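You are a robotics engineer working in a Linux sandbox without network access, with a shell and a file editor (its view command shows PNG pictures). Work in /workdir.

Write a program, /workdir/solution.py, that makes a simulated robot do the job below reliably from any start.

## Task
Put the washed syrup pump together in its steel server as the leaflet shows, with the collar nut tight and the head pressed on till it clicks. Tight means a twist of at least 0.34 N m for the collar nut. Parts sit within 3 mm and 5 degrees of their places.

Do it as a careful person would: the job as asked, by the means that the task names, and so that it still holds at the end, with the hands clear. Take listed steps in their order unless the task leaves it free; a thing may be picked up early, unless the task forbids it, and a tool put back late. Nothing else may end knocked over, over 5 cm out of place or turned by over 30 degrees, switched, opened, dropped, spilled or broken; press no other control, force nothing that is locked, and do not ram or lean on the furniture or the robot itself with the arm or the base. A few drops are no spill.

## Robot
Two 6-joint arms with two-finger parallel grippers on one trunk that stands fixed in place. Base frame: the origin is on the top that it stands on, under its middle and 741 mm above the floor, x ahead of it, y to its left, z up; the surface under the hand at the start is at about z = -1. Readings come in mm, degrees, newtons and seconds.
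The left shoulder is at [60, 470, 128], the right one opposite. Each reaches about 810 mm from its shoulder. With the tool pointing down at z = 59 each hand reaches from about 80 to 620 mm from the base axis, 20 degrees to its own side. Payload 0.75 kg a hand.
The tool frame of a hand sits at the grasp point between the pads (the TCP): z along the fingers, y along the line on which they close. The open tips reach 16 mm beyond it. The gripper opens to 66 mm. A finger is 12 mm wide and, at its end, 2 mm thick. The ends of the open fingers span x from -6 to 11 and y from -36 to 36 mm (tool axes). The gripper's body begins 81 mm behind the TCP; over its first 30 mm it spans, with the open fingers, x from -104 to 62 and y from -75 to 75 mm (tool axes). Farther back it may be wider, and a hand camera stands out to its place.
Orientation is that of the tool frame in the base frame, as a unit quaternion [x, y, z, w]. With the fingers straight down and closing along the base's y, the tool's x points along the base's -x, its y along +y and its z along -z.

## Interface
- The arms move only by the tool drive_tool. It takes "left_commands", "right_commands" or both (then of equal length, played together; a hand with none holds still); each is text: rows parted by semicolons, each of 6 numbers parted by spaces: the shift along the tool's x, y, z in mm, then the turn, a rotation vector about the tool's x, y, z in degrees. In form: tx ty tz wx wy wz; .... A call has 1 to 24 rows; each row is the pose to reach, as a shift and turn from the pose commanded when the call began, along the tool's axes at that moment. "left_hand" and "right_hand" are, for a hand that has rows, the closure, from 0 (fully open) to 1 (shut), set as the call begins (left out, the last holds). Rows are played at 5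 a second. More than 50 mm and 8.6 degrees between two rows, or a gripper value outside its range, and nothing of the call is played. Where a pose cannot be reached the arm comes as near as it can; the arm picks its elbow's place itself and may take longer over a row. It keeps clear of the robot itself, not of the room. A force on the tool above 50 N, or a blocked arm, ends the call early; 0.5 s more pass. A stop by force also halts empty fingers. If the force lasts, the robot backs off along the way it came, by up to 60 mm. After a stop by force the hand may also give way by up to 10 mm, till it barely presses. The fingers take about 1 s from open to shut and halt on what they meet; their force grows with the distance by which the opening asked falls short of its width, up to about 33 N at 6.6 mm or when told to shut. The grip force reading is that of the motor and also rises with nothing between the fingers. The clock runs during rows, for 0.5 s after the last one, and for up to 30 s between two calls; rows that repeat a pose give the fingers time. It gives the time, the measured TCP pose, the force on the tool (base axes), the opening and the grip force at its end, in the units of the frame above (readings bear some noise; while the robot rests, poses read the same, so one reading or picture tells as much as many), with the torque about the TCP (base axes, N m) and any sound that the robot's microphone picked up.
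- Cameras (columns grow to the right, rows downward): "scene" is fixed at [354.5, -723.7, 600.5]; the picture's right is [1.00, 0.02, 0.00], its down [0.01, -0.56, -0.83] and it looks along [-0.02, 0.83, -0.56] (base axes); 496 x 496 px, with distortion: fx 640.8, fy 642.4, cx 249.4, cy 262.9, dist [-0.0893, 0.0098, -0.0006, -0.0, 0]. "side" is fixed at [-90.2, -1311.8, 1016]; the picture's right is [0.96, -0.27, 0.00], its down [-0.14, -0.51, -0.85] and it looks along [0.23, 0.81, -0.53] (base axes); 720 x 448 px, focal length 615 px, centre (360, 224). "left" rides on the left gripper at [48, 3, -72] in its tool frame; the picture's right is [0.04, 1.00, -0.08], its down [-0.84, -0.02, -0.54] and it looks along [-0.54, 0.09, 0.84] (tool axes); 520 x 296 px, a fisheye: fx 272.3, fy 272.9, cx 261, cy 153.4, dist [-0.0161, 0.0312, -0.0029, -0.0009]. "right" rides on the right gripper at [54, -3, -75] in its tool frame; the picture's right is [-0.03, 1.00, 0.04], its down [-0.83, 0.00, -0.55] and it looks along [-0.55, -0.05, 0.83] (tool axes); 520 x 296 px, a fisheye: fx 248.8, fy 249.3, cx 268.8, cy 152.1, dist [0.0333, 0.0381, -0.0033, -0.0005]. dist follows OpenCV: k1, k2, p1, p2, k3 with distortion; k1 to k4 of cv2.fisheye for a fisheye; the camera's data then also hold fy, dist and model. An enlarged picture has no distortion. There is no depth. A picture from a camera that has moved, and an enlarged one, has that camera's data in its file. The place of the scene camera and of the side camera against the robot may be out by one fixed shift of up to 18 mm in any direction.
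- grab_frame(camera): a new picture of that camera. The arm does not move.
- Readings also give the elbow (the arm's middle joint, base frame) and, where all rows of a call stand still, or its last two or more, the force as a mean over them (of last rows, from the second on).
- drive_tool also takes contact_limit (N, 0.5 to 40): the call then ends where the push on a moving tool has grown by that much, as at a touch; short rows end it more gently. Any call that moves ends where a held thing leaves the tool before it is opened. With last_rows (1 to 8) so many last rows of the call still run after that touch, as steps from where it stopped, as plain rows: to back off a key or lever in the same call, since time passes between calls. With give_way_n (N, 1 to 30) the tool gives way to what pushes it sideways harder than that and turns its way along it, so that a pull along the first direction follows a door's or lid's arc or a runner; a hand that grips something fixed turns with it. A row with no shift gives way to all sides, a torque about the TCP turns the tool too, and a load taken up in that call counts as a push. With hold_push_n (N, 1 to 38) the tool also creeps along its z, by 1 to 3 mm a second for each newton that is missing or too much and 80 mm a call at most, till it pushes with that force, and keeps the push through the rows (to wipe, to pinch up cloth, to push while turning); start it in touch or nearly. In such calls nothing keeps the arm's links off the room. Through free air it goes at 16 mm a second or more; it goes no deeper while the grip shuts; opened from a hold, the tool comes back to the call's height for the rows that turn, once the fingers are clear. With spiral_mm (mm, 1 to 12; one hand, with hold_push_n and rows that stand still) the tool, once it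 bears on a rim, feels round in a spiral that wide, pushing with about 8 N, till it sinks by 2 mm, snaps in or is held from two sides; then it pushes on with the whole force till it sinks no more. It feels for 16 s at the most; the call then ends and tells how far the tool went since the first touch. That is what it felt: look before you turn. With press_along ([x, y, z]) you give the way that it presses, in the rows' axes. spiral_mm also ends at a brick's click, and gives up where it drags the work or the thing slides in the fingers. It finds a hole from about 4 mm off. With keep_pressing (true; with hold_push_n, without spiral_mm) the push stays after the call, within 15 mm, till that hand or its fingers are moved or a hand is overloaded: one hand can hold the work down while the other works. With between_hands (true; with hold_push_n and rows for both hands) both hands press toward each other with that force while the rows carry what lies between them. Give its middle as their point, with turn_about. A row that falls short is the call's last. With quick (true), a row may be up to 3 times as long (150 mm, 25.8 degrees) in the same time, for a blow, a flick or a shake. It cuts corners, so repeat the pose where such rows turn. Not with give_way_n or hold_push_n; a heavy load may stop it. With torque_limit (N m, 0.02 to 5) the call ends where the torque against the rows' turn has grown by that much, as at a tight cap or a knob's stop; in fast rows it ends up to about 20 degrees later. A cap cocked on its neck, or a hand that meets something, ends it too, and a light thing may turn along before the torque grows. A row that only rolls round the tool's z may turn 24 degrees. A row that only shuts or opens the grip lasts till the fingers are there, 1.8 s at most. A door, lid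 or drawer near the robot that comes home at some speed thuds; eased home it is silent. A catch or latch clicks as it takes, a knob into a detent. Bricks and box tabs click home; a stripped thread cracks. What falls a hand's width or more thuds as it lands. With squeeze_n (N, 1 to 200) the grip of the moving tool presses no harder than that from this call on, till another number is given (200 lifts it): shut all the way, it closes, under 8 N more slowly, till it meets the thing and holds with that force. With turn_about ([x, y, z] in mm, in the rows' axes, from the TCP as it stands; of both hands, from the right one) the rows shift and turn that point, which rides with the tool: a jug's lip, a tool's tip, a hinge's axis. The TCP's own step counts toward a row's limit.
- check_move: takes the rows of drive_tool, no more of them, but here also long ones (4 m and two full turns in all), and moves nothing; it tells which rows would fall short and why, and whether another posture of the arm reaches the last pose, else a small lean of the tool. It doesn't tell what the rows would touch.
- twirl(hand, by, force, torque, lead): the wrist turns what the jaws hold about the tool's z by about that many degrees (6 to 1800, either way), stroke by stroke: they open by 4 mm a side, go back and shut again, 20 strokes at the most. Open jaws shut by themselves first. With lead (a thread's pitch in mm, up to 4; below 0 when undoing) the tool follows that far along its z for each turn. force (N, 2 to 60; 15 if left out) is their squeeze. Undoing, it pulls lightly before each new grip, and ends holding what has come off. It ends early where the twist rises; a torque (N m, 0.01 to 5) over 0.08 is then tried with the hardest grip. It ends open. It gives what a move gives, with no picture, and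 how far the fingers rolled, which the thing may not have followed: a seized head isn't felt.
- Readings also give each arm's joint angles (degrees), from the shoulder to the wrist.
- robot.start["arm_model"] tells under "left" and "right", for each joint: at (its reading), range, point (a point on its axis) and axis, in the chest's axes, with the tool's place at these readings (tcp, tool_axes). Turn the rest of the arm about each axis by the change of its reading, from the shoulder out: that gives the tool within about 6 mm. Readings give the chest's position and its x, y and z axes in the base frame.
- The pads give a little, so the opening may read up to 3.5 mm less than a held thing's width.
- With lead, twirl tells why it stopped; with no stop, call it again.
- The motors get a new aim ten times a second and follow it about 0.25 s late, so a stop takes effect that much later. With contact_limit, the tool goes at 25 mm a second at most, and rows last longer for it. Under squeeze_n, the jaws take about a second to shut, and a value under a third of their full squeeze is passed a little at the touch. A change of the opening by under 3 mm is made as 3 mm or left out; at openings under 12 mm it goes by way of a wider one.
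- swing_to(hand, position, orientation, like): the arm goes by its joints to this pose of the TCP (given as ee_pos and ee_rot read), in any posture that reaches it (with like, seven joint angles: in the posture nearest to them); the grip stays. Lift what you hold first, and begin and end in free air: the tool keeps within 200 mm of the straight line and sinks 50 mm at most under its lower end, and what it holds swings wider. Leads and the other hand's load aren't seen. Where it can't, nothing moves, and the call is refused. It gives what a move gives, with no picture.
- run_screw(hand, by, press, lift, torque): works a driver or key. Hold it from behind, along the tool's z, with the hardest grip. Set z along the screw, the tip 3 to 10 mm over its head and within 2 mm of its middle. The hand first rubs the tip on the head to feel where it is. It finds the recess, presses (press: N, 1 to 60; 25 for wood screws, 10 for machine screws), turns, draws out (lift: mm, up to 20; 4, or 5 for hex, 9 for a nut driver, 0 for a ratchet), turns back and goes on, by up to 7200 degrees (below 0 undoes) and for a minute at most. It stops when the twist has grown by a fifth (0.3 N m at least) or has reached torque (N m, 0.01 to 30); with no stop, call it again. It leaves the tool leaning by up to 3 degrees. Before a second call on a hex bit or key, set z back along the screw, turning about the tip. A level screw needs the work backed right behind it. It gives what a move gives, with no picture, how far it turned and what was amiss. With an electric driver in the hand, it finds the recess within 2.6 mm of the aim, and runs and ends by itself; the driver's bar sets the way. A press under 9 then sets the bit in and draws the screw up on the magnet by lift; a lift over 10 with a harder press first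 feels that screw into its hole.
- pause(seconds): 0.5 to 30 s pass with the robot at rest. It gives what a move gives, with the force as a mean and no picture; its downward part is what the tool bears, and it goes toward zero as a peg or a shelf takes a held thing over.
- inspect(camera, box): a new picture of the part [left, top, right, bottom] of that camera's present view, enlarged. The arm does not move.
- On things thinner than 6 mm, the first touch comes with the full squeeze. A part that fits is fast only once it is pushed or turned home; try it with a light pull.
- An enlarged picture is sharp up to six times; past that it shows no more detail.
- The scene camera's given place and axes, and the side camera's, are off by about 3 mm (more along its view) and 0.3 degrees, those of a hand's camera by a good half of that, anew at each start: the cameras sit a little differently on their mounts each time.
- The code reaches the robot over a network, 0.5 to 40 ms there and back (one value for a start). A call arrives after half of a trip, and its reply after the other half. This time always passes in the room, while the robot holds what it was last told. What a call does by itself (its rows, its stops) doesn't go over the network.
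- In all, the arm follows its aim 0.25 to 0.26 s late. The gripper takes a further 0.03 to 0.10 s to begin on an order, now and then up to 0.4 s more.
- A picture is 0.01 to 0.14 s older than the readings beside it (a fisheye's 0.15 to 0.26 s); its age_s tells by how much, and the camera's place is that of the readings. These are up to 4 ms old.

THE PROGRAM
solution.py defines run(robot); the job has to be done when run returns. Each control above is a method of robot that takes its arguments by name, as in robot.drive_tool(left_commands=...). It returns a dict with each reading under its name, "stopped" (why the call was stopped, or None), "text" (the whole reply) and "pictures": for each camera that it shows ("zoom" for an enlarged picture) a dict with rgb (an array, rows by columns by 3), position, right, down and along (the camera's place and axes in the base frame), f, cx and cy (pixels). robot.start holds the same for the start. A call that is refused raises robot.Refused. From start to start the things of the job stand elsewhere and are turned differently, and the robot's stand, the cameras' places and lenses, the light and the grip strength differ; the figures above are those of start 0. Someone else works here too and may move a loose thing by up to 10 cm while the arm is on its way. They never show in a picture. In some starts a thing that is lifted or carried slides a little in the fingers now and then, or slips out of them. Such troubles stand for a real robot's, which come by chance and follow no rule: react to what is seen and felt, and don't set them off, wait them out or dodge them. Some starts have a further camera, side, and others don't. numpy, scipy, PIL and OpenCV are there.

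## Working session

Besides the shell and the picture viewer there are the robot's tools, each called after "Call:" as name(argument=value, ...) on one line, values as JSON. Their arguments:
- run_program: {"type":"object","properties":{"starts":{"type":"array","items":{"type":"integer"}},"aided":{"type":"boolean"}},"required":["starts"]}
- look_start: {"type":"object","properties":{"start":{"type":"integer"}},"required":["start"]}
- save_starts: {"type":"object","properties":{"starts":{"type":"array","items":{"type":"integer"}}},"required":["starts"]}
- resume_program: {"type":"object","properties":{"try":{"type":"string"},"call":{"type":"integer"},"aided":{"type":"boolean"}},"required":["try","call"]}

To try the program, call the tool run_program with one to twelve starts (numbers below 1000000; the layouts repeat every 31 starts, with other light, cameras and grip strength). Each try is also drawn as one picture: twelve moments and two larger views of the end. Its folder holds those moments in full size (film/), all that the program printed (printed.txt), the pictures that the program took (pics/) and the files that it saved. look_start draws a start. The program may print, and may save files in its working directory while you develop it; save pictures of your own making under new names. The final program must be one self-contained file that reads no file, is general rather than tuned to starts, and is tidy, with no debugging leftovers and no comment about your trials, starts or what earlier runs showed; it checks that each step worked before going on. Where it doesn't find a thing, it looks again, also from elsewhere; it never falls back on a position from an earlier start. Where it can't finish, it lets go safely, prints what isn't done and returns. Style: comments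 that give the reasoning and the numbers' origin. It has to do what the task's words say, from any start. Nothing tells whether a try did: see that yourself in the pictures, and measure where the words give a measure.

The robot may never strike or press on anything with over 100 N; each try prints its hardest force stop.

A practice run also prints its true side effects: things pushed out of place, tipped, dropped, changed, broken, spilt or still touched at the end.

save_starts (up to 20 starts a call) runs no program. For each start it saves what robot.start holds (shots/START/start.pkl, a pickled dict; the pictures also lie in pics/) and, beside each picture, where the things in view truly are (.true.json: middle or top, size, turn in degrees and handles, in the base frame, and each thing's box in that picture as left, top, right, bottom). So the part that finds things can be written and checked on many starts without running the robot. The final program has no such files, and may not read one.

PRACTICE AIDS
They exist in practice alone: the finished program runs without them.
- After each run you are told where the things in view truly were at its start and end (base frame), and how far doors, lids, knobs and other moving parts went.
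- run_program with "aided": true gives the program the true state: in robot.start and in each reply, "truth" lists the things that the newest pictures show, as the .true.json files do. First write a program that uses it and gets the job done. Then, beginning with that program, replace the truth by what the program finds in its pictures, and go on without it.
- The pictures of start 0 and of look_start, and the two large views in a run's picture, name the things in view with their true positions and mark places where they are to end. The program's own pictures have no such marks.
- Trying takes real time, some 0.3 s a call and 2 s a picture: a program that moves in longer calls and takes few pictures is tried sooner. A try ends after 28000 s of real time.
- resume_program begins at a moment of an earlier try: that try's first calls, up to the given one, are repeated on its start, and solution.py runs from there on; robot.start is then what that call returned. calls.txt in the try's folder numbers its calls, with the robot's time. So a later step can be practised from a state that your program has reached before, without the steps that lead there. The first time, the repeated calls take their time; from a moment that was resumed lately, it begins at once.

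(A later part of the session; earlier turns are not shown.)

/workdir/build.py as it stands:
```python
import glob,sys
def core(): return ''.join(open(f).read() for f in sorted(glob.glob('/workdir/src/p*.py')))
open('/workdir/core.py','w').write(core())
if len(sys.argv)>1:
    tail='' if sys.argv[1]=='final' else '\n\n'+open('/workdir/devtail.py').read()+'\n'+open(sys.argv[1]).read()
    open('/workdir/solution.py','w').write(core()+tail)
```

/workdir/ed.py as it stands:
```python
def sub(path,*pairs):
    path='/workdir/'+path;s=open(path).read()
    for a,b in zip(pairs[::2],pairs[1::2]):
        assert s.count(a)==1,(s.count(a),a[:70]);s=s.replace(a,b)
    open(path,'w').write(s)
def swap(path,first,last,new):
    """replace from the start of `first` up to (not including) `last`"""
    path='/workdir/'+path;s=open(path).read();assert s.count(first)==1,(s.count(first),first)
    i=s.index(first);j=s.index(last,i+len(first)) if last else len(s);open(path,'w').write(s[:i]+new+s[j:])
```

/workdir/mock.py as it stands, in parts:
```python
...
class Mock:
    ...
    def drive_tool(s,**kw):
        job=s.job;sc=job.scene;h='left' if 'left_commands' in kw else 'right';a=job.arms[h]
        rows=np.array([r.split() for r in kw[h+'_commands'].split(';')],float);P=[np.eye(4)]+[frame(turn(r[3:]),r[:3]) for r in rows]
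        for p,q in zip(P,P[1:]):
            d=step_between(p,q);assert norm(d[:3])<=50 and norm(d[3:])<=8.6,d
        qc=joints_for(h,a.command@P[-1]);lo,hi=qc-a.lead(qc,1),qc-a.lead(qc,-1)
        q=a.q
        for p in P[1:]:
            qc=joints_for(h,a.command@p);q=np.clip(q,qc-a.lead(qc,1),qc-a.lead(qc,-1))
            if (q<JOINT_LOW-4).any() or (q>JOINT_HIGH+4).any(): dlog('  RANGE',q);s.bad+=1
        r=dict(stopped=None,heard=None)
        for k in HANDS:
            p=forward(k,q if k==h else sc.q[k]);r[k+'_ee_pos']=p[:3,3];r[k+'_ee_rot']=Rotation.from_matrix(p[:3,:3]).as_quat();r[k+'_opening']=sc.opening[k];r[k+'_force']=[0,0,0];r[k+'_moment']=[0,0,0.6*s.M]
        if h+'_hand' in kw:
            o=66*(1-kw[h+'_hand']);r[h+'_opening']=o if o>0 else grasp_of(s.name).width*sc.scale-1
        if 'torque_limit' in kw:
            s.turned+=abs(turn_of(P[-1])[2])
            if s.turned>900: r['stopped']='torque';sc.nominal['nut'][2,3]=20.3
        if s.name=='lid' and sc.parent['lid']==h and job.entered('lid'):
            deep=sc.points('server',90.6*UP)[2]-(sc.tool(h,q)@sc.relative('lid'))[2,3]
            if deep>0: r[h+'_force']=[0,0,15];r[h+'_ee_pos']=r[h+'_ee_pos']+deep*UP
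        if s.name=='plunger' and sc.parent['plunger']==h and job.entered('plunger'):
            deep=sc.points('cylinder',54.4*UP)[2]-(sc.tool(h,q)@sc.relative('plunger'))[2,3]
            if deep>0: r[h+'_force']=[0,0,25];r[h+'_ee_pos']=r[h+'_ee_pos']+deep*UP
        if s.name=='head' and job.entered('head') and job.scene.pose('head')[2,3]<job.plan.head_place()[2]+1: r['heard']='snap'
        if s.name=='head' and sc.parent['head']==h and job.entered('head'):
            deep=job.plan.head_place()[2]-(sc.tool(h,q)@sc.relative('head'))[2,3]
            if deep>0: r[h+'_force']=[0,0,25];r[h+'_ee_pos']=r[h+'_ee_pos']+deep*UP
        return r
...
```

```bash
cd /workdir && cat src/p6_find.py; sed -n 320,333p src/p7_job.py; cat e14.py full.py devtail.py
```

```text
# ---------------------------------------------------------------------------------------------
# Looking: finding the parts, and what else stands on the table
# ---------------------------------------------------------------------------------------------

# Each shape's colour, and points of it that show that colour however it is turned.
LOOKS = {
    "server": ("dark", circle(30, 97, 8)), "closed": ("plain", circle(45, 100, 12)),
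    "lid": ("plain", circle(45, 10, 12)), "cylinder": ("plain", np.linspace(10 * UP, 95 * UP, 8)),
    "ball": ("busy", circle(3, 6.35, 6)), "spring": ("busy", np.vstack([circle(8, 12, 5), circle(8, 32, 5)])),
    "plunger": ("plain", np.linspace(5 * UP, 95 * UP, 8)), "nut": ("dark", circle(19, 22, 8)),
    "ring": ("red", circle(11, 12, 8)), "head": ("orange", circle(14, 28, 8)),
}
# Plain parts come first: they correct the camera's place, and their pixels need no other explanation.
PLAIN_PARTS = ("server", "head", "ring", "nut", "lid", "cylinder", "plunger")
FAINT_PARTS = ("spring", "inlet ball", "outlet ball")


class View:
    """A whole picture of a camera, with its pixels sorted by colour.

    Colours count against the green table's own, which takes out the camera's cast.
    """

    def __init__(self, scene, picture, table_tone=None):
        self.scene, self.picture = scene, picture
        blurred = cv2.GaussianBlur(picture.rgb.astype(np.float32), (0, 0), 1.0)
        red, green, blue = np.log(blurred + 4).transpose(2, 0, 1)
        tones = np.dstack([red - green, blue - green, green])
        self.table_tone = self.commonest_green(tones) if table_tone is None else table_tone
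        redder, bluer, lighter = (tones - self.table_tone).transpose(2, 0, 1)
        # Grey and white things are about 0.12 redder than the table. Mirrors show by contrast alone.
        contrast = cv2.morphologyEx(green, cv2.MORPH_GRADIENT, np.ones((3, 3)))
        self.table = ((abs(redder) < 0.055) & (abs(bluer) < 0.08) & (lighter > -0.7) & (contrast < 0.09)
                      & (blurred.min(axis=2) < 240))
        plain = ~self.table & (abs(redder - 0.1) < 0.22) & (abs(bluer - 0.05) < 0.3)
        self.colours = {"plain": plain, "dark": plain & (lighter < -0.2), "pale": plain & (lighter > -0.3),
                        "busy": plain & (contrast > 0.06), "red": (redder > 0.35) & (bluer > -0.3),
                        "orange": (redder > 0.18) & (bluer < -0.1)}

    def commonest_green(self, tones):
        points = table_grid((100, -400), (450, 400), 8, self.scene.table).reshape(-1, 3)
        pixels = self.pixels(points[~self.scene.hidden(self.picture, points)])
        tones = self.picture.lookup(tones, pixels[self.picture.holds(pixels)])
        return np.median(tones[tones[:, 0] <= np.percentile(tones[:, 0], 60)], axis=0)

    def pixels(self, points):
        return self.picture.project(apply(inverse(self.scene.eye(self.picture)), points))

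    def shows(self, mask, points):
        pixels = self.pixels(points)
        return self.picture.holds(pixels, 1) & self.picture.lookup(mask, pixels)

    def likely_spots(self, name, mask, body, around):
        """Free spots on the table at which these points of a part's body would show in the mask."""
        scene, shape = self.scene, shape_of(name)
        spots = table_grid((50, -640), (700, 640), np.clip(shape.radius / 8, 1.5, 4), scene.table).reshape(-1, 3)
        spots = spots[self.shows(mask, spots + body[0]) | self.shows(mask, spots + body[len(body) // 2])]
        spots = spots[self.shows(mask, spots[:, None] + body).mean(axis=1) > 0.6]
        for other, parent in scene.parent.items():
            if parent == "table" and other != name:
                spots = spots[norm(spots - scene.pose(other)[:3, 3], axis=1) > 0.9 * (shape.girth + shape_of(other).girth)]
        # A part printed on a leaflet has no table round it.
        spots = spots[self.shows(self.table, spots[:, None] + around).mean(axis=1) > 0.15]
        return spots[~scene.hidden(self.picture, spots + body.mean(axis=0), scene.stack(name))]

    def outline_scores(self, shape, spots, pose):
        """For a part in this pose at each of some nearby spots, how much of its outline lies on edges."""
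        scale, eye, middle = self.scene.scale, self.scene.eye(self.picture), spots.mean(axis=0)
        points, tangents, _ = shape.edges(apply(inverse(pose), eye[:3, 3] - middle) / scale)
        every = slice(None, None, len(points) // 60 + 1)
        points, tangents = apply(pose, scale * points[every]), tangents[every] @ pose[:3, :3].T
        normals = self.picture.normals(apply(inverse(eye), middle + points), tangents @ eye[:3, :3])
        pixels = self.picture.project(apply(inverse(eye), spots[:, None] + points))
        return (self.picture.holds(pixels)
                * np.exp(-0.5 * (self.picture.edge_distance(pixels, normals) / 1.5) ** 2)).mean(axis=1)

    def best_poses(self, shape, candidates):
        """The four likeliest (score, pose) from candidates: a pose, its spots and how well their colours suit."""
        found, best = [], []
        for pose, spots, merit in candidates:
            tiles = np.floor(spots[:, :2] / 60) @ (1, 100)   # within a tile the same edges show
            for tile in np.unique(tiles):
                near = spots[tiles == tile]
                scores = 0.4 * merit[tiles == tile] + 0.6 * self.outline_scores(shape, near, pose)
                found += [(scores[k], shifted(pose, near[k])) for k in np.argsort(-scores)[:40] if scores[k] > 0.55]
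        for score, pose in sorted(found, key=lambda pair: -pair[0]):
            if len(best) < 4 and all(norm((pose - other)[:3, 3]) > 2 * shape.girth for _, other in best):
                best.append((score, pose))
        return best

    def merit(self, mask, spots, body, around):
        """For a part at each spot, how much of its body shows in the mask, and how much round it is table."""
        return (self.shows(mask, spots[:, None] + body).mean(axis=1)
                + self.shows(self.table, spots[:, None] + around).mean(axis=1)) / 2

    def standing(self, name):
        """Where a part seems to stand."""
        kind = "closed" if len(self.scene.stack(name)) > 1 else name.split()[-1]
        shape, mask, body = SHAPES[kind], self.colours[LOOKS[kind][0]], self.scene.scale * LOOKS[kind][1]
        around = circle(shape.girth + 8, 0, 16)
        spots = self.likely_spots(name, mask, body, around)
        merit = self.merit(mask, spots, body, around)
        yaws = range(0, shape.period, 5) if shape.period and name in PLAIN_PARTS else [0]
        return self.best_poses(shape, [(frame(rot_z(yaw)), spots, merit) for yaw in yaws])

    def lying(self, name, clutter):
        """Where a part seems to lie on its side, clear of the other things on the table."""
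        shape, mask, (tilt, height) = SHAPES[name], self.colours[LOOKS[name][0]], TOPPLED[name]
        rest = frame(rot_y(tilt), self.scene.scale * (height * UP - shape.height / 2 * rot_y(tilt)[:, 2]))
        beside = [(0, side * (shape.girth + 6), z) for side in (1, -1) for z in np.linspace(0, shape.height, 6)]
        spots = self.likely_spots(name, mask, circle(shape.girth / 2, height, 8), circle(shape.height / 2 + 8, 0, 16))
        spots, candidates = spots[clutter.distance(spots) > 0], []
        for yaw in range(0, 360, 6):
            pose = frame(rot_z(yaw)) @ rest
            merit = self.merit(mask, spots, apply(pose, LOOKS[name][1]), apply(pose, beside))
            candidates.append((pose, spots[merit > 0.68], merit[merit > 0.68]))
        return self.best_poses(shape, candidates)


def widened(cells, steps):
    """A mask grown by that many cells, or shrunk if they are below zero."""
    if steps < 0:
        return ~widened(~cells, -steps)
    return cv2.distanceTransform(np.uint8(~cells), cv2.DIST_L2, 5) <= steps


class Relief:
    """The height of all that stands on the table besides the pump's parts."""

    CELL, LOW, HIGH = 5.0, (0, -760), (860, 760)
    SMALL, TALL = 110, 295   # no other thing, and no leaflet, is higher
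    SLANT = 17.0             # a leaflet's face leans back by this much

    def __init__(self, scene, views):
        self.grid = grid = table_grid(self.LOW, self.HIGH, self.CELL, scene.table)
        bare = np.any([view.shows(view.table, grid) for view in views], axis=0)
        covered, pale = np.zeros_like(bare), np.zeros(bare.shape)
        for view in views:
            explained = widened(scene.hidden(view.picture, grid.reshape(-1, 3)).reshape(bare.shape), 2.5)
            covered |= view.shows(~view.table, grid) & ~explained & ~bare
            # Glare makes a coloured thing pale in a view or two, so pale takes 2 in 5 views.
            pale += ~explained * (0.6 * view.shows(view.colours["pale"], grid) - 0.4 * view.shows(~view.colours["pale"], grid))
        covered &= widened(widened(covered, -1), 1.5)   # specks are deep shadow
        # A thing is no higher than the lowest line of sight that passes over it to the table.
        levels = np.arange(self.CELL, self.SMALL + 1, self.CELL)
        clear = np.any([view.shows(view.table, grid[covered][:, None] + levels[:, None] * UP) for view in views], axis=0)
        clear[:, -1] = True
        self.heights = np.zeros(bare.shape)
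        self.heights[covered] = levels[clear.argmax(axis=1)]
        # Only a leaflet covers a pale patch 150 mm wide. Its corners lie 21 cells from that core.
        core = widened(widened(widened((pale > 0) & ~bare, 4), -4) & ~bare, -15) & (grid[..., 0] > 350)
        self.raise_leaflets(widened(core, 24) & widened(widened(~bare, -1.5), 2.5) & ~bare, bare)
        self.clear(scene)

    def raise_leaflets(self, cells, bare):
        """They stand upright all round, but slant back from a straight side of over 300 mm."""
        points, border = self.grid[cells], self.grid[cells & np.roll(bare, 1, axis=0)]
        heights = np.full(len(points), float(self.TALL))
        for _ in range(3):
            sides = []
            for yaw in np.arange(-70, 70, 0.5):
                depths = border @ rot_z(yaw)[:, 0]
                on_line = abs(depths[:, None] - depths) < self.CELL
                sides += [(row.sum(), yaw, row) for row in on_line[np.argsort(on_line.sum(axis=1))[-1:]]]
            if not sides:
                break
            _, yaw, on_line = max(sides, key=lambda side: side[0])
            side, local = border[on_line] @ rot_z(yaw), points @ rot_z(yaw)
            border = border[~on_line]
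            if len(np.unique(side[:, 1] // 10)) > 30:
                depths = local[:, 0] - side[:, 0].mean() + self.CELL
                behind = (depths > -self.CELL) & (abs(local[:, 1, None] - side[:, 1]).min(axis=1) < 30)
                heights[behind] = np.clip(depths[behind] / np.tan(np.radians(self.SLANT)), 10, heights[behind])
        self.heights[cells] = heights

    def clear(self, scene):
        """Leave out the parts that are known by now, and work out the distances."""
        for name, parent in scene.parent.items():
            if parent == "table":
                local = apply(inverse(scene.pose(name)), self.grid.reshape(-1, 3)) / scene.scale
                gaps = np.min([shape_of(name).distance(local + z * UP) for z in (8, 20)], axis=0)
                self.heights[gaps.reshape(self.heights.shape) < 9] = 0
        solid = self.heights[..., None] > np.arange(0, self.TALL + 70, self.CELL)
        self.field = self.CELL * np.where(solid, 0.5 - distance_transform_edt(solid),
                                          distance_transform_edt(~solid) - 0.5).astype(np.float32)

    def distance(self, points):
        return map_coordinates(self.field, ((points - self.grid[0, 0]) / self.CELL).T, order=1, mode="nearest")


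class Eyes:
    """Takes the pictures and feeds them to the filter."""

    def __init__(self, robot, scene):
        self.robot, self.scene, self.table_tones = robot, scene, {}
        self.lenses = {camera: Picture(camera, data) for camera, data in robot.start["pictures"].items()}
        for hand in HANDS:
            scene.see(self.lenses[hand], hand)   # the fingers tell how the camera sits on its bracket

    def view(self, camera):
        data = self.robot.grab_frame(camera=camera)["pictures"][camera]
        view = View(self.scene, Picture(camera, data, self.scene.q.get(camera)), self.table_tones.get(camera))
        self.table_tones[camera] = view.table_tone
        return view

    def zoom(self, camera, points, margin=8):
        """An enlarged picture that holds these points, or None if the camera does not see them."""
        lens = self.lenses[camera]
        pixels = lens.project(apply(inverse(self.scene.eye(lens)), points))
        pixels = pixels[lens.holds(pixels, -25)]
        if not len(pixels):
            return None
        middle = (pixels.min(axis=0) + pixels.max(axis=0)) / 2
        half = max(np.ptp(pixels, axis=0).max() / 2 + margin, lens.size[0] / 12)   # sharp up to six times
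        low, high = np.maximum(middle - half, 0), np.minimum(middle + half, lens.size)
        reply = self.robot.inspect(camera=camera, box=[int(v) for v in (*low, *high)])
        return Picture(camera, reply["pictures"]["zoom"])

    def skin(self, *names):
        return np.vstack([self.scene.points(name, shape_of(name).skin) for name in names])

    def top_seen(self, hand, pose, name):
        """How many edge samples of a part's top the hand's camera would see from a pose."""
        scene, lens, now = self.scene, self.lenses[hand], self.scene.q[hand]
        scene.q[hand] = scene.joints_at(hand, pose)
        points = apply(scene.eye(lens), scene.samples(lens, name, scene.state)[1])
        scene.q[hand] = now
        return np.sum(points[:, 2] > self.skin(name)[:, 2].max() - 5)

    def doubt_grip(self, name, times=1.0):
        """A held part may slide between the pads and turn about their axis."""
        middle = grasp_of(name).height * self.scene.scale * UP
        self.scene.loosen(name, times * np.array([1.0, 0.1, 1.0, 0.7, 2.0, 1.0]), middle)

    def insist(self, picture, name):
        """Fit a part. If it is not quite where expected, allow for a knock or a slide."""
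        scene, before = self.scene, self.scene.snapshot()
        fit = scene.see(picture, name)
        if fit.sure or fit.samples < 50:
            return fit
        first = scene.snapshot()
        scene.revert(before)
        if scene.parent[name] in HANDS:
            self.doubt_grip(name, 4)
        elif scene.parent[name] == "table":
            scene.loosen(name, [6, 6, 0, 0, 0, 10])
        else:
            scene.loosen(name, [1, 1, 5, 2, 2, 5])
            scene.shaken(4)
        scene.doubt_arm(picture.camera, 3)
        second = scene.see(picture, name)
        if second.sure:
            return second
        scene.revert(first)
        return fit

    def see_all(self, picture, named=()):
        """Fit the named parts and the plain ones that show as well, those with most edges first."""
        scene = self.scene
        counts = {name: len(scene.samples(picture, name, scene.state)[1])
                  for name in scene.parent if name in PLAIN_PARTS or name in named}
        return {name: self.insist(picture, name) if name in named else scene.see(picture, name, surprise=3.5)
                for name in sorted(counts, key=lambda name: (name in FAINT_PARTS, -counts[name]))
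                if counts[name] >= 40 or name in named}

    def look(self, camera, *names, points=None, margin=10):
        """Fit parts in an enlarged picture of them, or of these points."""
        picture = self.zoom(camera, self.skin(*names) if points is None else points, margin)
        return dict.fromkeys(names, Fit()) if picture is None else self.see_all(picture, names)

    def server_stays(self, fits):
        """Whether these fits leave the server where the map has it. All the parts in it have a say."""
        fits = [fits[name] for name in self.scene.stack("server") if name in fits and name in PLAIN_PARTS]
        samples = sum(fit.samples for fit in fits)
        return samples < 60 or sum(fit.share * fit.samples for fit in fits) > 0.42 * samples

    def stands_in(self, picture, name):
        """Whether a part surely shows. Of the server, the parts in it count too."""
        scene = self.scene
        if name in PLAIN_PARTS:
            return any(scene.see(picture, part).sure for part in scene.stack(name) if part in PLAIN_PARTS)
        # A bolt's head looks like a ball, but has no table close round it.
        view = View(scene, picture, self.table_tones[picture.camera])
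        return (scene.see(picture, name).sure
                and view.shows(view.table, scene.points(name, circle(shape_of(name).girth + 4, 6))).mean() > 0.2)

    def confirm(self, view, name, pose, anew):
        """Check a sighting in an enlarged picture, and keep it if it holds."""
        scene, picture, before = self.scene, view.picture, self.scene.snapshot()
        middle = scene.scale * shape_of(name).height / 2 * UP
        pixel = view.pixels(apply(pose, middle))
        twins = [other for other in FAINT_PARTS if other != name and shape_of(other) is shape_of(name)]
        if any(scene.parent.get(twin) == "table" and scene.sighted(picture, twin, pixel).surprise < 3 for twin in twins):
            return False
        if anew:
            if name == "server" and name in scene.parent:   # keep its sides as they were counted
                turned = heading(scene.pose(name)[:, 0]) - heading(pose[:, 0])
                pose = pose @ frame(rot_z(turned - wrap(turned, 90)))
            scene.put(name, "table", shifted(pose, -scene.table * UP), [150, 150, 0, 0, 0, 5 if name in PLAIN_PARTS else 12], middle)
        guess = scene.sighted(picture, name, pixel)
        if guess.surprise < 4:
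            scene.state, scene.spread = guess.state, guess.spread
            enlarged = self.zoom(picture.camera, self.skin(name))
            if enlarged is not None and self.stands_in(enlarged, name):
                return True
        scene.revert(before)
        return False

    def search(self, view, missing):
        """Look for the missing parts, and strike those found off the list. The others correct the map."""
        scene = self.scene
        for name in (*PLAIN_PARTS, *FAINT_PARTS):
            if name in missing:
                if any(self.confirm(view, name, pose, True) for _, pose in view.standing(name)):
                    missing.remove(name)
            elif name in PLAIN_PARTS and scene.parent.get(name) == "table":
                if not view.picture.holds(scene.middle_in(view.picture, name)[0]):
                    continue
                if scene.doubt_in(view.picture, name) < 4:
                    scene.see(view.picture, name)
                else:
                    any(self.confirm(view, name, pose, False) for _, pose in view.standing(name))
        else:
            self.check_mouth(arm, name)
        if norm(step_between(arm.pose, above(22))) > 45:
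            arm.glide(above(22), step=15)
        arm.glide(above(12), step=15)
        if seat.lip:
            self.check_mouth(arm, name)
        return yaw

    def enter(self, name, arm):
        """Line the held part up and lower it into its seat. If it lands on the rim, try beside."""
        plan, seat, yaw = self.plan, SEATS[name], self.bring(name, arm)
        slack = seat.slack * np.array([1, 1, 3, 2, 2, 2 if name in SQUARED else 10])
        lowest = (plan.release_place(name) - plan.entry_place(name))[2]
# drop the tall parts once each on the way to the seat
DROP=['cylinder','spring','plunger']
_bring=Job.bring
def bring(self,name,arm):
    if name in DROP:
        DROP.remove(name)
        spot=next(self.plan.free_spots(name))[0]
        way=(spot-self.scene.pose(name)[:3,3])*(0.7,0.7,0)
        self.travel(arm,self.plan.within_reach(arm.hand,shifted(arm.pose,way+110*UP)))
        o=min(66,arm.opening+8)
        arm.play([shifted(arm.command,np.array([0,8,0])*k) for k in (1,2,3,3,3,3)],**{arm.hand+'_hand':1-o/66})
        arm.grip(0)
        raise Bump('dropped')
    return _bring(self,name,arm)
Job.bring=bring
_run=run
def run(robot): _run(Logged(robot))
_run=run
def run(robot): _run(Logged(robot))
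# ---- dev only ----
import pickle, sys, time, os
sys.path.insert(0, '/workdir')
np.set_printoptions(precision=2, suppress=True, linewidth=200)
def dlog(*a):
    with open('dev.txt','a') as f: print(*a,file=f)
class Logged:
    def __init__(s, robot):
        s.robot, s.start, s.Refused, s.n = robot, robot.start, robot.Refused, 0
        s.f = open('log.pkl', 'wb'); s.last = robot.start; s.put('start', {}, robot.start)
    def put(s, name, kw, r):
        r = dict(r)
        if r.get('pictures'):
            r['pictures'] = {k: dict(p, rgb=cv2.imencode('.png', np.asarray(p['rgb']))[1]) for k, p in r['pictures'].items()}
        pickle.dump((name, kw, r), s.f); s.f.flush()
    def __getattr__(s, name):
        def call(**kw):
            s.n += 1
            try: r = getattr(s.robot, name)(**kw)
            except s.Refused as e:
                s.put(name, kw, {'refused': str(e)}); raise
            s.put(name, kw, r); s.last = r
            if r.get('heard') or r.get('stopped'): dlog(f'#{s.n} heard',r.get('heard'),'stopped',(r.get('stopped') or '')[:110])
            return r
        return call
NAME={'syrup server':'server','server lid':'lid','pump cylinder':'cylinder','pump spring':'spring','pump plunger':'plunger','collar nut':'nut','portion ring':'ring','pump head':'head'}
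def tr(robot,name):
    k={v:k for k,v in NAME.items()}.get(name,'valve ball')
    return [(t['centre'],t['yaw'],t['tilt'],t['foot_top_z']) for t in robot.last.get('truth',[]) if t['name']==k]
def terr(robot,name,pose):
    return min([norm((np.array(c)+(rot_z(y)@[0,24,0] if name=='head' else 0)-pose[:3,3])[:2]) for c,y,_,_ in tr(robot,name)],default=999)
def overlay(scene,picture,r,n):
    im=picture.rgb.copy()
    for k in r:
        o,P,N,c=scene.samples(picture,k,scene.state if r[k] or r[k].state is None else r[k].state)
        if not len(P): continue
        u=picture.project(P);d,f=picture.nearest_edge(u,N,2.0)
        for a,ok in zip(u,f&(abs(d)<1.3)): cv2.circle(im,tuple(int(v) for v in np.round(a*8)),7,((0,255,0) if r[k] else (255,255,0)) if ok else (255,0,255),-1,cv2.LINE_AA,3)
    cv2.imwrite(f'v{n:04d}.jpg',im[...,::-1],[1,92])
LAST={}
_see=Scene.see
def see(self,picture,name,**k):
    f=_see(self,picture,name,**k);LAST.update(fit=f,picture=picture);return f
Scene.see=see
_see_all=Eyes.see_all
def see_all(self,picture,named=()):
    r=_see_all(self,picture,named);n=self.robot.n
    dlog(f'  #{n}',picture.camera[0],' '.join(f"{k[:3]}:{100*f.share:.0f}/{f.samples}/{f.surprise:.1f}{'' if f else '!'}" for k,f in r.items() if f.samples or k in named))
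    overlay(self.scene,picture,r,n);return r
Eyes.see_all=see_all
_confirm=Eyes.confirm
def confirm(self,view,name,pose,anew):
    LAST.clear();e=terr(self.robot,name,pose@frame(position=shape_of(name).height/2*UP));r=_confirm(self,view,name,pose,anew);f=LAST.get('fit',Fit())
    sc=[a for a,p in view.cache if p is pose]
    dlog(f'  #{self.robot.n} confirm',view.picture.camera,name.replace(' ','_'),int(anew),'lying'*int(tilt_of(pose)>45),f'score {sc[0]:.2f} err {e:.0f} share {f.share:.2f} n {f.samples} sur {f.surprise:.1f}',r)
    if LAST and r: overlay(self.scene,LAST['picture'],{name:f},self.robot.n)
    return r
Eyes.confirm=confirm
_sightings=View.best_poses
def sightings(self,name,*a):
    self.cache=_sightings(self,name,*a);return self.cache
View.best_poses=sightings
class _P(pickle.Pickler):
    def persistent_id(s,o):
        if isinstance(o,Logged): return 'robot'
        if isinstance(o,type) and globals().get(o.__name__) is o and o.__module__==Job.__module__: return o.__name__
def save(job,tag):
    """checkpoint for resume_program"""
    import gzip
    with gzip.open(f'ck_{tag}.pkl','wb',1) as f: _P(f).dump(job)
    dlog('CK',tag,'call',ROBOT[0].n)
def restore(robot,path):
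    import glob,gzip
    R=robot and Logged(robot)
    class U(pickle.Unpickler):
        def persistent_load(s,k): return R if k=='robot' else globals()[k]
    job=U(gzip.open(glob.glob('/workdir/runs/'+path)[0])).load()
    if R:
        for a in job.arms.values(): a.reply=robot.start
    return job
def relief_picture(job,path='relief.png'):
    r=job.plan.clutter;im=cv2.applyColorMap(np.uint8(np.sqrt(r.heights/300)*255),cv2.COLORMAP_TURBO);im=cv2.resize(im,None,fx=2.5,fy=2.5,interpolation=0)
    for n in job.scene.parent:
        for p in (job.eyes.skin(n)-r.grid[0,0]+2.5)/2: im[int(p[0]),int(p[1])]=255
    cv2.imwrite(path,im[::-1,::-1])
def _trace(cls,name,show=lambda s,a,r:''):
    f=getattr(cls,name)
    def g(self,*a,**k):
        t=time.process_time()
        try: r=f(self,*a,**k)
        except Trouble as e: dlog(f'#{ROBOT[0].n}',name,'raised',repr(e)[:120]);raise
        dlog(f'#{ROBOT[0].n}',name,*[x for x in a if isinstance(x,str)],show(self,a,r),f'cpu{time.process_time()-t:.0f}' if time.process_time()-t>8 else '');return r
    setattr(cls,name,g)
ROBOT=[None]
_li=Logged.__init__
def li(s,robot): _li(s,robot);ROBOT[0]=s
Logged.__init__=li
def _rel(job,n):
    p=inverse(job.scene.pose('server'))@job.scene.pose(n)
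    return f"z {job.scene.relative(n)[2,3]:.1f} off {p[:2,3]} tilt {tilt_of(p):.1f} yaw {wrap(heading(p[:,0]),90):.1f}"
def _off(job,n):
    d=job.scene.points(n,SEATS[n].lip*UP)-job.plan.entry_place(n,SEATS[n].lip)
    return rot_z(job.arm.yaw).T@d
_trace(Planner,'server_shift',lambda s,a,r:r)
for _n in('direct','relay','spot_for','stroke'): _trace(Planner,_n,lambda s,a,r:r and [np.round(x).tolist() if not isinstance(x,str) else x for x in r])
_trace(Arm,'press',lambda s,a,r:f"firm {r} miss {s.miss(a[0],(0,0,0))} F {s.reply[s.hand+'_force']}")
_trace(Job,'take',lambda s,a,r:f"open {s.arm.opening} lean/twist {np.round(s.lean_and_twist(a[0]),1)} mid {apply(s.scene.relative(a[0]),grasp_of(a[0]).height*s.scene.scale*UP)}")
_trace(Job,'check_mouth',lambda s,a,r:f"off {_off(s,a[1])} tilt {tilt_of(s.scene.pose(a[1])):.1f} lean {s.lean_and_twist(a[1])[0]:.1f} mid {apply(s.scene.relative(a[1]),grasp_of(a[1]).height*s.scene.scale*UP)}")
_trace(Job,'regrip_nut',lambda s,a,r:_rel(s,'nut')+f" server {heading(s.scene.pose('server')[:,0]):.1f} open {s.arm.opening}")
_trace(Job,'check_seat',lambda s,a,r:_rel(s,a[0])+f" seated {s.seated(a[0])} TRUE {tr(ROBOT[0],a[0])}")
_trace(Job,'twist_home',lambda s,a,r:f"M {s.arm.reply[s.arm.hand+'_moment']}")
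for _n in('make_room','drag_server','set_down','find','enter','press_on_top','fetch','seat','overview'): _trace(Job,_n,lambda s,a,r:'' if r is None else r)
_trace(Job,'measure',lambda s,a,r:f'{r} '+_rel(s,a[0]))
_recover=Job.recover
def recover(self,trouble):
    name=self.scene.held_by(self.arm.hand)
    print(f'#{ROBOT[0].n}',name,'TROUBLE',str(trouble)[:90]);dlog('TROUBLE',name,trouble);_recover(self,trouble)
Job.recover=recover
_persist=Job.persist
def persist(self,step,name=None):
    if name is None: return _persist(self,step)
    save(self,name.replace(' ',''))
    if name=='lid': relief_picture(self);print('missing',[n for n in PARTS if n not in self.scene.parent]) if len(self.scene.parent)<10 else 0
    _persist(self,step,name)
    if name=='head': print('DONE calls',ROBOT[0].n,'cpu',round(time.process_time()),_rel(self,'head'))
Job.persist=persist
def go_on(robot,path,name,last='head'):
    job=restore(robot,f"{path}/ck_{name.replace(' ','')}.pkl")
    for n in PARTS[PARTS.index(name):PARTS.index(last)+1]: job.persist(job.install,n)
    job.leave()
```

```bash
cd /workdir && python3 - <<'E'
from ed import *
sub('mock.py',"r[k+'_force']=[0,0,0];r[k+'_moment']=[0,0,0.6*s.M]","r[k+'_force']=[0,0,14*s.M];r[k+'_moment']=[0,0,0.6*s.M]")
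E
timeout 500 python3 mock.py 037_start65 034_start42; python3 build.py e14.py; ls runs | tail -30; df -h . | tail -1
```

```text
DONE calls 496 cpu 49 z 88.0 off [0. 0.] tilt 0.0 yaw 0.0
037_start65 bad 0 t 49 relays [] ['right [0, 140.0, -40.0]']
DONE calls 527 cpu 97 z 88.0 off [0. 0.] tilt 0.0 yaw 0.0
034_start42 bad 0 t 48 relays ['lid'] ['right [0, 136.0, -44.0]']
019_start0
033_start32
033_start33
033_start37
033_start38
033_start39
033_start40
033_start41
033_start44
034_start37
034_start41
034_start42
034_start43
034_start45
034_start46
034_start48
034_start49
037_start45
037_start62
037_start63
037_start65
037_start66
037_start67
037_start78
037_start81
039_start62
039_start66
039_start69
039_start72
039_start78
/dev/vda        252G  8.9G   73G  11% /
```

Call:
run_program(starts=[65,67,62,69,72,78], aided=true)

```text
start 65: the program ran to its end; ended at 395 s after 365 calls; force stops 0; side effects: none; picture: runs/040_start65/film.png
truly, at the start (base frame, mm): syrup server middle [407.0, -51.0, 44.0], turned -80.0 degrees; server lid middle [373.0, 96.0, 10.0], turned -76.0 degrees; pump cylinder middle [353.0, -237.0, 45.0], turned -154.0 degrees; valve ball middle [539.0, -107.0, 1.0], turned 84.0 degrees; pump spring middle [445.0, 238.0, 16.0], turned 17.0 degrees; pump plunger middle [235.0, -153.0, 46.0], turned 123.0 degrees; portion ring middle [422.0, -210.0, 1.0], turned -88.0 degrees; valve ball middle [290.0, -244.0, 1.0], turned 97.0 degrees; collar nut middle [175.0, -18.0, 6.0], turned 17.0 degrees; pump head middle [115.0, -205.0, 9.0], turned -51.0 degrees; ball rest middle [290.0, -85.0, -2.0], turned 110.0 degrees; letter tile middle [322.0, 276.0, 2.0], turned -111.0 degrees; scrap tray middle [302.0, -449.0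, 6.0], turned -112.0 degrees; letter tile middle [210.0, 273.0, 2.0], turned -109.0 degrees; letter tile middle [424.0, 310.0, 2.0], turned 53.0 degrees; letter tile middle [373.0, 364.0, 2.0], turned -109.0 degrees
truly, at the end (base frame, mm): syrup server middle [407.0, -51.0, 44.0], turned -80.0 degrees; server lid middle [406.0, -51.0, 101.0], turned -80.0 degrees; pump cylinder middle [308.0, -57.0, 49.0], turned -156.0 degrees; valve ball middle [539.0, -107.0, 1.0], turned 84.0 degrees; pump spring middle [445.0, 238.0, 16.0], turned 17.0 degrees; pump plunger middle [235.0, -153.0, 46.0], turned 123.0 degrees; portion ring middle [422.0, -210.0, 1.0], turned -88.0 degrees; valve ball middle [290.0, -244.0, 1.0], turned 97.0 degrees; collar nut middle [175.0, -18.0, 6.0], turned 17.0 degrees; pump head middle [115.0, -205.0, 9.0], turned -51.0 degrees; scrap tray middle [302.0, -449.0, 6.0], turned -112.0 degrees; letter board middle [383.0, 673.0, 3.0], turned -103.0 degrees; letter tile middle [295.0, 424.0, 2.0], turned -77.0 degrees; letter tile middle [410.0, 421.0, 2.0], turned -66.0 degrees; letter tile middle [209.0, 368.0, 2.0], turned -20.0 degrees; letter tile middle [373.0, 364.0, 2.0], turned -109.0 degrees
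#150 cylinder TROUBLE dropped
Not done: cylinder, inlet ball, spring, plunger, nut, ring, outlet ball, head (the cylinder cannot be found).

start 67: the program ran to its end; ended at 556 s after 438 calls; force stops 0; side effects: none; picture: runs/040_start67/film.png
truly, at the start (base frame, mm): syrup server middle [243.0, -392.0, 40.0], turned 89.0 degrees; server lid middle [140.0, -49.0, 7.0], turned -3.0 degrees; pump cylinder middle [368.0, -25.0, 41.0], turned 155.0 degrees; valve ball middle [497.0, -202.0, -2.0], turned 160.0 degrees; pump spring middle [291.0, 33.0, 13.0], turned -4.0 degrees; pump plunger middle [406.0, -379.0, 42.0], turned -110.0 degrees; portion ring middle [136.0, -210.0, -1.0], turned -179.0 degrees; valve ball middle [446.0, -248.0, -2.0], turned 70.0 degrees; collar nut middle [389.0, -305.0, 3.0], turned 34.0 degrees; pump head middle [386.0, -482.0, 6.0], turned -145.0 degrees; letter board middle [366.0, 471.0, 1.0], turned -156.0 degrees; letter tile middle [300.0, 271.0, -1.0], turned -88.0 degrees; letter tile middle [438.0, 303.0, -1.0], turned -43.0 degrees; leaflet middle [505.0, -746.0, 116.0], turned -107.0 degrees; letter tile middle [351.0, 201.0, -1.0], turned -140.0 degrees; ball rest middle [271.0, -194.0, -4.0], turned -149.0 degrees
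truly, at the end (base frame, mm): syrup server middle [244.0, -391.0, 40.0], turned 90.0 degrees; server lid middle [243.0, -390.0, 95.0], turned -90.0 degrees; pump cylinder middle [244.0, -390.0, 69.0], turned 115.0 degrees; valve ball middle [497.0, -202.0, -2.0], turned 160.0 degrees; pump spring middle [245.0, -391.0, 53.0], turned -50.0 degrees; pump plunger middle [267.0, 28.0, 3.0], turned 167.0 degrees; portion ring middle [136.0, -210.0, -1.0], turned -179.0 degrees; collar nut middle [389.0, -305.0, 3.0], turned 34.0 degrees; pump head middle [386.0, -482.0, 6.0], turned -145.0 degrees; letter board middle [366.0, 471.0, 1.0], turned -156.0 degrees; scrap tray middle [143.0, -629.0, 3.0], turned -85.0 degrees; leaflet middle [505.0, -746.0, 116.0], turned -107.0 degrees; letter tile middle [300.0, 271.0, -1.0], turned -88.0 degrees; letter tile middle [438.0, 303.0, -1.0], turned -43.0 degrees
#124 cylinder TROUBLE dropped
#294 spring TROUBLE dropped
#387 plunger TROUBLE dropped
Not done: plunger, nut, ring, outlet ball, head (no hand can bring the plunger to the server).

start 62: the program ran to its end; ended at 608 s after 423 calls; force stops 0; side effects: pump ball1 on the floor; picture: runs/040_start62/film.png
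truly, at the start (base frame, mm): syrup server middle [210.0, -220.0, 48.0], turned 172.0 degrees; server lid middle [376.0, 213.0, 14.0], turned 129.0 degrees; pump cylinder middle [425.0, -15.0, 49.0], turned 98.0 degrees; valve ball middle [278.0, 126.0, 6.0], turned 143.0 degrees; pump spring middle [514.0, 163.0, 21.0], turned 98.0 degrees; pump plunger middle [325.0, 95.0, 50.0], turned 1.0 degrees; portion ring middle [374.0, -103.0, 6.0], turned -32.0 degrees; valve ball middle [211.0, -37.0, 6.0], turned 92.0 degrees; collar nut middle [409.0, -187.0, 10.0], turned -19.0 degrees; pump head middle [151.0, 29.0, 14.0], turned -66.0 degrees; ball rest middle [291.0, -3.0, 3.0], turned -94.0 degrees; scrap tray middle [335.0, -402.0, 9.0], turned -107.0 degrees; leaflet middle [652.0, 49.0, 123.0], turned -87.0 degrees; letter tile middle [293.0, 342.0, 6.0], turned -58.0 degrees; letter tile middle [206.0, 345.0, 6.0], turned -100.0 degrees; leaflet middle [598.0, -491.0, 123.0], turned -119.0 degrees
truly, at the end (base frame, mm): syrup server middle [210.0, -220.0, 48.0], turned 172.0 degrees; server lid middle [210.0, -220.0, 104.0], turned 81.0 degrees; pump cylinder middle [210.0, -220.0, 78.0], turned -160.0 degrees; valve ball middle [210.0, -220.0, 40.0], turned -147.0 degrees; pump spring middle [116.0, -43.0, 11.0], turned -43.0 degrees; pump plunger middle [325.0, 95.0, 50.0], turned 1.0 degrees; portion ring middle [374.0, -103.0, 6.0], turned -32.0 degrees; valve ball middle [-2525.0, -1037.0, -734.0], turned 91.0 degrees; collar nut middle [409.0, -187.0, 10.0], turned -19.0 degrees; pump head middle [151.0, 29.0, 14.0], turned -66.0 degrees; letter tile middle [204.0, 482.0, 6.0], turned -95.0 degrees; letter tile middle [342.0, 465.0, 6.0],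 turned -128.0 degrees; letter board middle [338.0, 704.0, 8.0], turned -87.0 degrees; letter tile middle [416.0, 483.0, 6.0], turned -82.0 degrees; letter tile middle [221.0, 407.0, 6.0], turned -1.0 degrees; scrap tray middle [335.0, -402.0, 9.0], turned -107.0 degrees
#157 cylinder TROUBLE dropped
#388 spring TROUBLE dropped
Not done: spring, plunger, nut, ring, outlet ball, head (no hand can bring the spring to the server).

start 69: the program ran to its end; ended at 1587 s after 1169 calls; force stops 0; side effects: none; picture: runs/040_start69/film.png
truly, at the start (base frame, mm): syrup server middle [455.0, -27.0, 40.0], turned 98.0 degrees; server lid middle [509.0, 223.0, 6.0], turned 3.0 degrees; pump cylinder middle [242.0, 12.0, 41.0], turned 86.0 degrees; valve ball middle [150.0, -122.0, -3.0], turned -43.0 degrees; pump spring middle [361.0, 166.0, 13.0], turned 149.0 degrees; pump plunger middle [319.0, -352.0, 42.0], turned 157.0 degrees; portion ring middle [469.0, -343.0, -2.0], turned 4.0 degrees; valve ball middle [430.0, -160.0, -3.0], turned -134.0 degrees; collar nut middle [307.0, -79.0, 2.0], turned -79.0 degrees; pump head middle [342.0, -182.0, 6.0], turned 161.0 degrees; ball rest middle [221.0, -77.0, -5.0], turned -112.0 degrees; letter tile middle [309.0, 217.0, -2.0], turned -87.0 degrees; letter tile middle [170.0, 265.0, -2.0], turned -130.0 degrees; leaflet middle [646.0, -133.0, 133.0], turned -88.0 degrees; letter tile middle [377.0, 336.0, -2.0], turned 4.0 degrees; letter tile middle [265.0, 339.0, -2.0], turned -108.0 degrees
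truly, at the end (base frame, mm): syrup server middle [460.0, -23.0, 40.0], turned 66.0 degrees; server lid middle [460.0, -23.0, 96.0], turned -114.0 degrees; pump cylinder middle [460.0, -23.0, 70.0], turned 28.0 degrees; valve ball middle [460.0, -23.0, 169.0], turned -100.0 degrees; pump spring middle [458.0, -22.0, 53.0], turned 100.0 degrees; pump plunger middle [460.0, -23.0, 126.0], turned -38.0 degrees; portion ring middle [460.0, -22.0, 131.0], turned 112.0 degrees; valve ball middle [460.0, -23.0, 31.0], turned -105.0 degrees; collar nut middle [460.0, -23.0, 113.0], turned -25.0 degrees; pump head middle [469.0, 0.0, 179.0], turned 157.0 degrees; letter board middle [344.0, 641.0, 0.0], turned -97.0 degrees; leaflet middle [519.0, -603.0, 133.0], turned -91.0 degrees; scrap tray middle [263.0, -469.0, 2.0], turned -116.0 degrees; letter tile middle [272.0, 411.0, -2.0], turned -120.0 degrees; letter tile middle [352.0, 406.0, -2.0], turned -71.0 degrees; letter tile middle [265.0, 339.0, -2.0], turned -108.0 degrees
#144 cylinder TROUBLE dropped
#299 spring TROUBLE dropped
#394 plunger TROUBLE dropped
DONE calls 1164 cpu 177 z 89.5 off [ 0.03 -0.26] tilt 0.6 yaw 1.2

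start 72: the program ran to its end; ended at 793 s after 669 calls; force stops 0; side effects: none; picture: runs/040_start72/film.png
truly, at the start (base frame, mm): syrup server middle [389.0, -122.0, 48.0], turned 111.0 degrees; server lid middle [299.0, 75.0, 14.0], turned 7.0 degrees; pump cylinder middle [463.0, -6.0, 49.0], turned -97.0 degrees; valve ball middle [504.0, -53.0, 6.0], turned -90.0 degrees; pump spring middle [518.0, 106.0, 21.0], turned -102.0 degrees; pump plunger middle [235.0, -181.0, 50.0], turned 107.0 degrees; portion ring middle [454.0, -345.0, 6.0], turned -2.0 degrees; valve ball middle [494.0, 71.0, 6.0], turned -45.0 degrees; collar nut middle [423.0, -241.0, 11.0], turned -9.0 degrees; pump head middle [249.0, -286.0, 14.0], turned -12.0 degrees; letter board middle [292.0, 645.0, 8.0], turned -73.0 degrees; letter tile middle [428.0, 447.0, 6.0], turned -112.0 degrees; scrap tray middle [298.0, -407.0, 10.0], turned -143.0 degrees; letter tile middle [344.0, 418.0, 6.0], turned -62.0 degrees; ball rest middle [268.0, -87.0, 3.0], turned -83.0 degrees; letter tile middle [375.0, 348.0, 6.0], turned -4.0 degrees
truly, at the end (base frame, mm): syrup server middle [389.0, -122.0, 48.0], turned 111.0 degrees; server lid middle [390.0, -121.0, 104.0], turned 21.0 degrees; pump cylinder middle [390.0, -121.0, 78.0], turned -178.0 degrees; valve ball middle [504.0, -53.0, 6.0], turned -90.0 degrees; pump spring middle [390.0, -120.0, 62.0], turned 133.0 degrees; pump plunger middle [272.0, -86.0, 13.0], turned 56.0 degrees; portion ring middle [454.0, -345.0, 6.0], turned -2.0 degrees; valve ball middle [390.0, -121.0, 40.0], turned 14.0 degrees; collar nut middle [423.0, -241.0, 11.0], turned -9.0 degrees; pump head middle [249.0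, -286.0, 14.0], turned -12.0 degrees; letter board middle [292.0, 645.0, 8.0], turned -73.0 degrees; leaflet middle [539.0, -573.0, 125.0], turned -80.0 degrees; scrap tray middle [298.0, -407.0, 10.0], turned -143.0 degrees; letter tile middle [344.0, 418.0, 6.0], turned -62.0 degrees; letter tile middle [181.0, 406.0, 6.0], turned -77.0 degrees; letter tile middle [428.0, 447.0, 6.0], turned -112.0 degrees
#143 cylinder TROUBLE dropped
#332 spring TROUBLE dropped
#446 plunger TROUBLE dropped
Not done: plunger, nut, ring, outlet ball, head (the plunger cannot be found).

start 78: the program ran to its end; ended at 237 s after 184 calls; force stops 0; side effects: none; picture: runs/040_start78/film.png
truly, at the start (base frame, mm): syrup server middle [393.0, 36.0, 45.0], turned 13.0 degrees; server lid middle [320.0, 348.0, 12.0], turned 25.0 degrees; pump cylinder middle [210.0, 317.0, 46.0], turned 134.0 degrees; valve ball middle [348.0, 195.0, 3.0], turned 153.0 degrees; pump spring middle [308.0, 191.0, 18.0], turned 129.0 degrees; pump plunger middle [480.0, 174.0, 47.0], turned 109.0 degrees; portion ring middle [148.0, 94.0, 4.0], turned -136.0 degrees; valve ball middle [538.0, 325.0, 3.0], turned -118.0 degrees; collar nut middle [304.0, -53.0, 8.0], turned 29.0 degrees; pump head middle [468.0, -123.0, 12.0], turned 80.0 degrees; leaflet middle [575.0, -388.0, 120.0], turned -124.0 degrees; scrap tray middle [271.0, -264.0, 7.0], turned -92.0 degrees; letter tile middle [377.0, 494.0, 4.0], turned 50.0 degrees; letter tile middle [221.0, 430.0, 4.0], turned -52.0 degrees; letter tile middle [289.0, 491.0, 4.0], turned -101.0 degrees; letter tile middle [461.0, 557.0, 4.0], turned -78.0 degrees
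truly, at the end (base frame, mm): syrup server middle [393.0, 36.0, 45.0], turned 12.0 degrees; server lid middle [393.0, 36.0, 100.0], turned 12.0 degrees; pump cylinder middle [267.0, 86.0, 21.0], turned 85.0 degrees; valve ball middle [348.0, 195.0, 3.0], turned 153.0 degrees; pump spring middle [308.0, 191.0, 18.0], turned 129.0 degrees; pump plunger middle [480.0, 174.0, 47.0], turned 109.0 degrees; portion ring middle [148.0, 94.0, 4.0], turned -136.0 degrees; collar nut middle [304.0, -53.0, 8.0], turned 29.0 degrees; pump head middle [468.0, -123.0, 12.0], turned 80.0 degrees; letter tile middle [281.0, 564.0, 4.0], turned -70.0 degrees; letter tile middle [324.0, 626.0, 4.0], turned -91.0 degrees; letter tile middle [289.0, 491.0, 4.0], turned -101.0 degrees; letter tile middle [219.0, 625.0, 4.0], turned -89.0 degrees; letter tile middle [184.0, 520.0, 4.0], turned 51.0 degrees; letter tile middle [377.0, 494.0, 4.0], turned 50.0 degrees; letter tile middle [221.0, 430.0, 4.0], turned -52.0 degrees
#143 cylinder TROUBLE dropped
#160 None TROUBLE the cylinder is not where it was
Not done: cylinder, inlet ball, spring, plunger, nut, ring, outlet ball, head (no hand can bring the cylinder to the server).
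```

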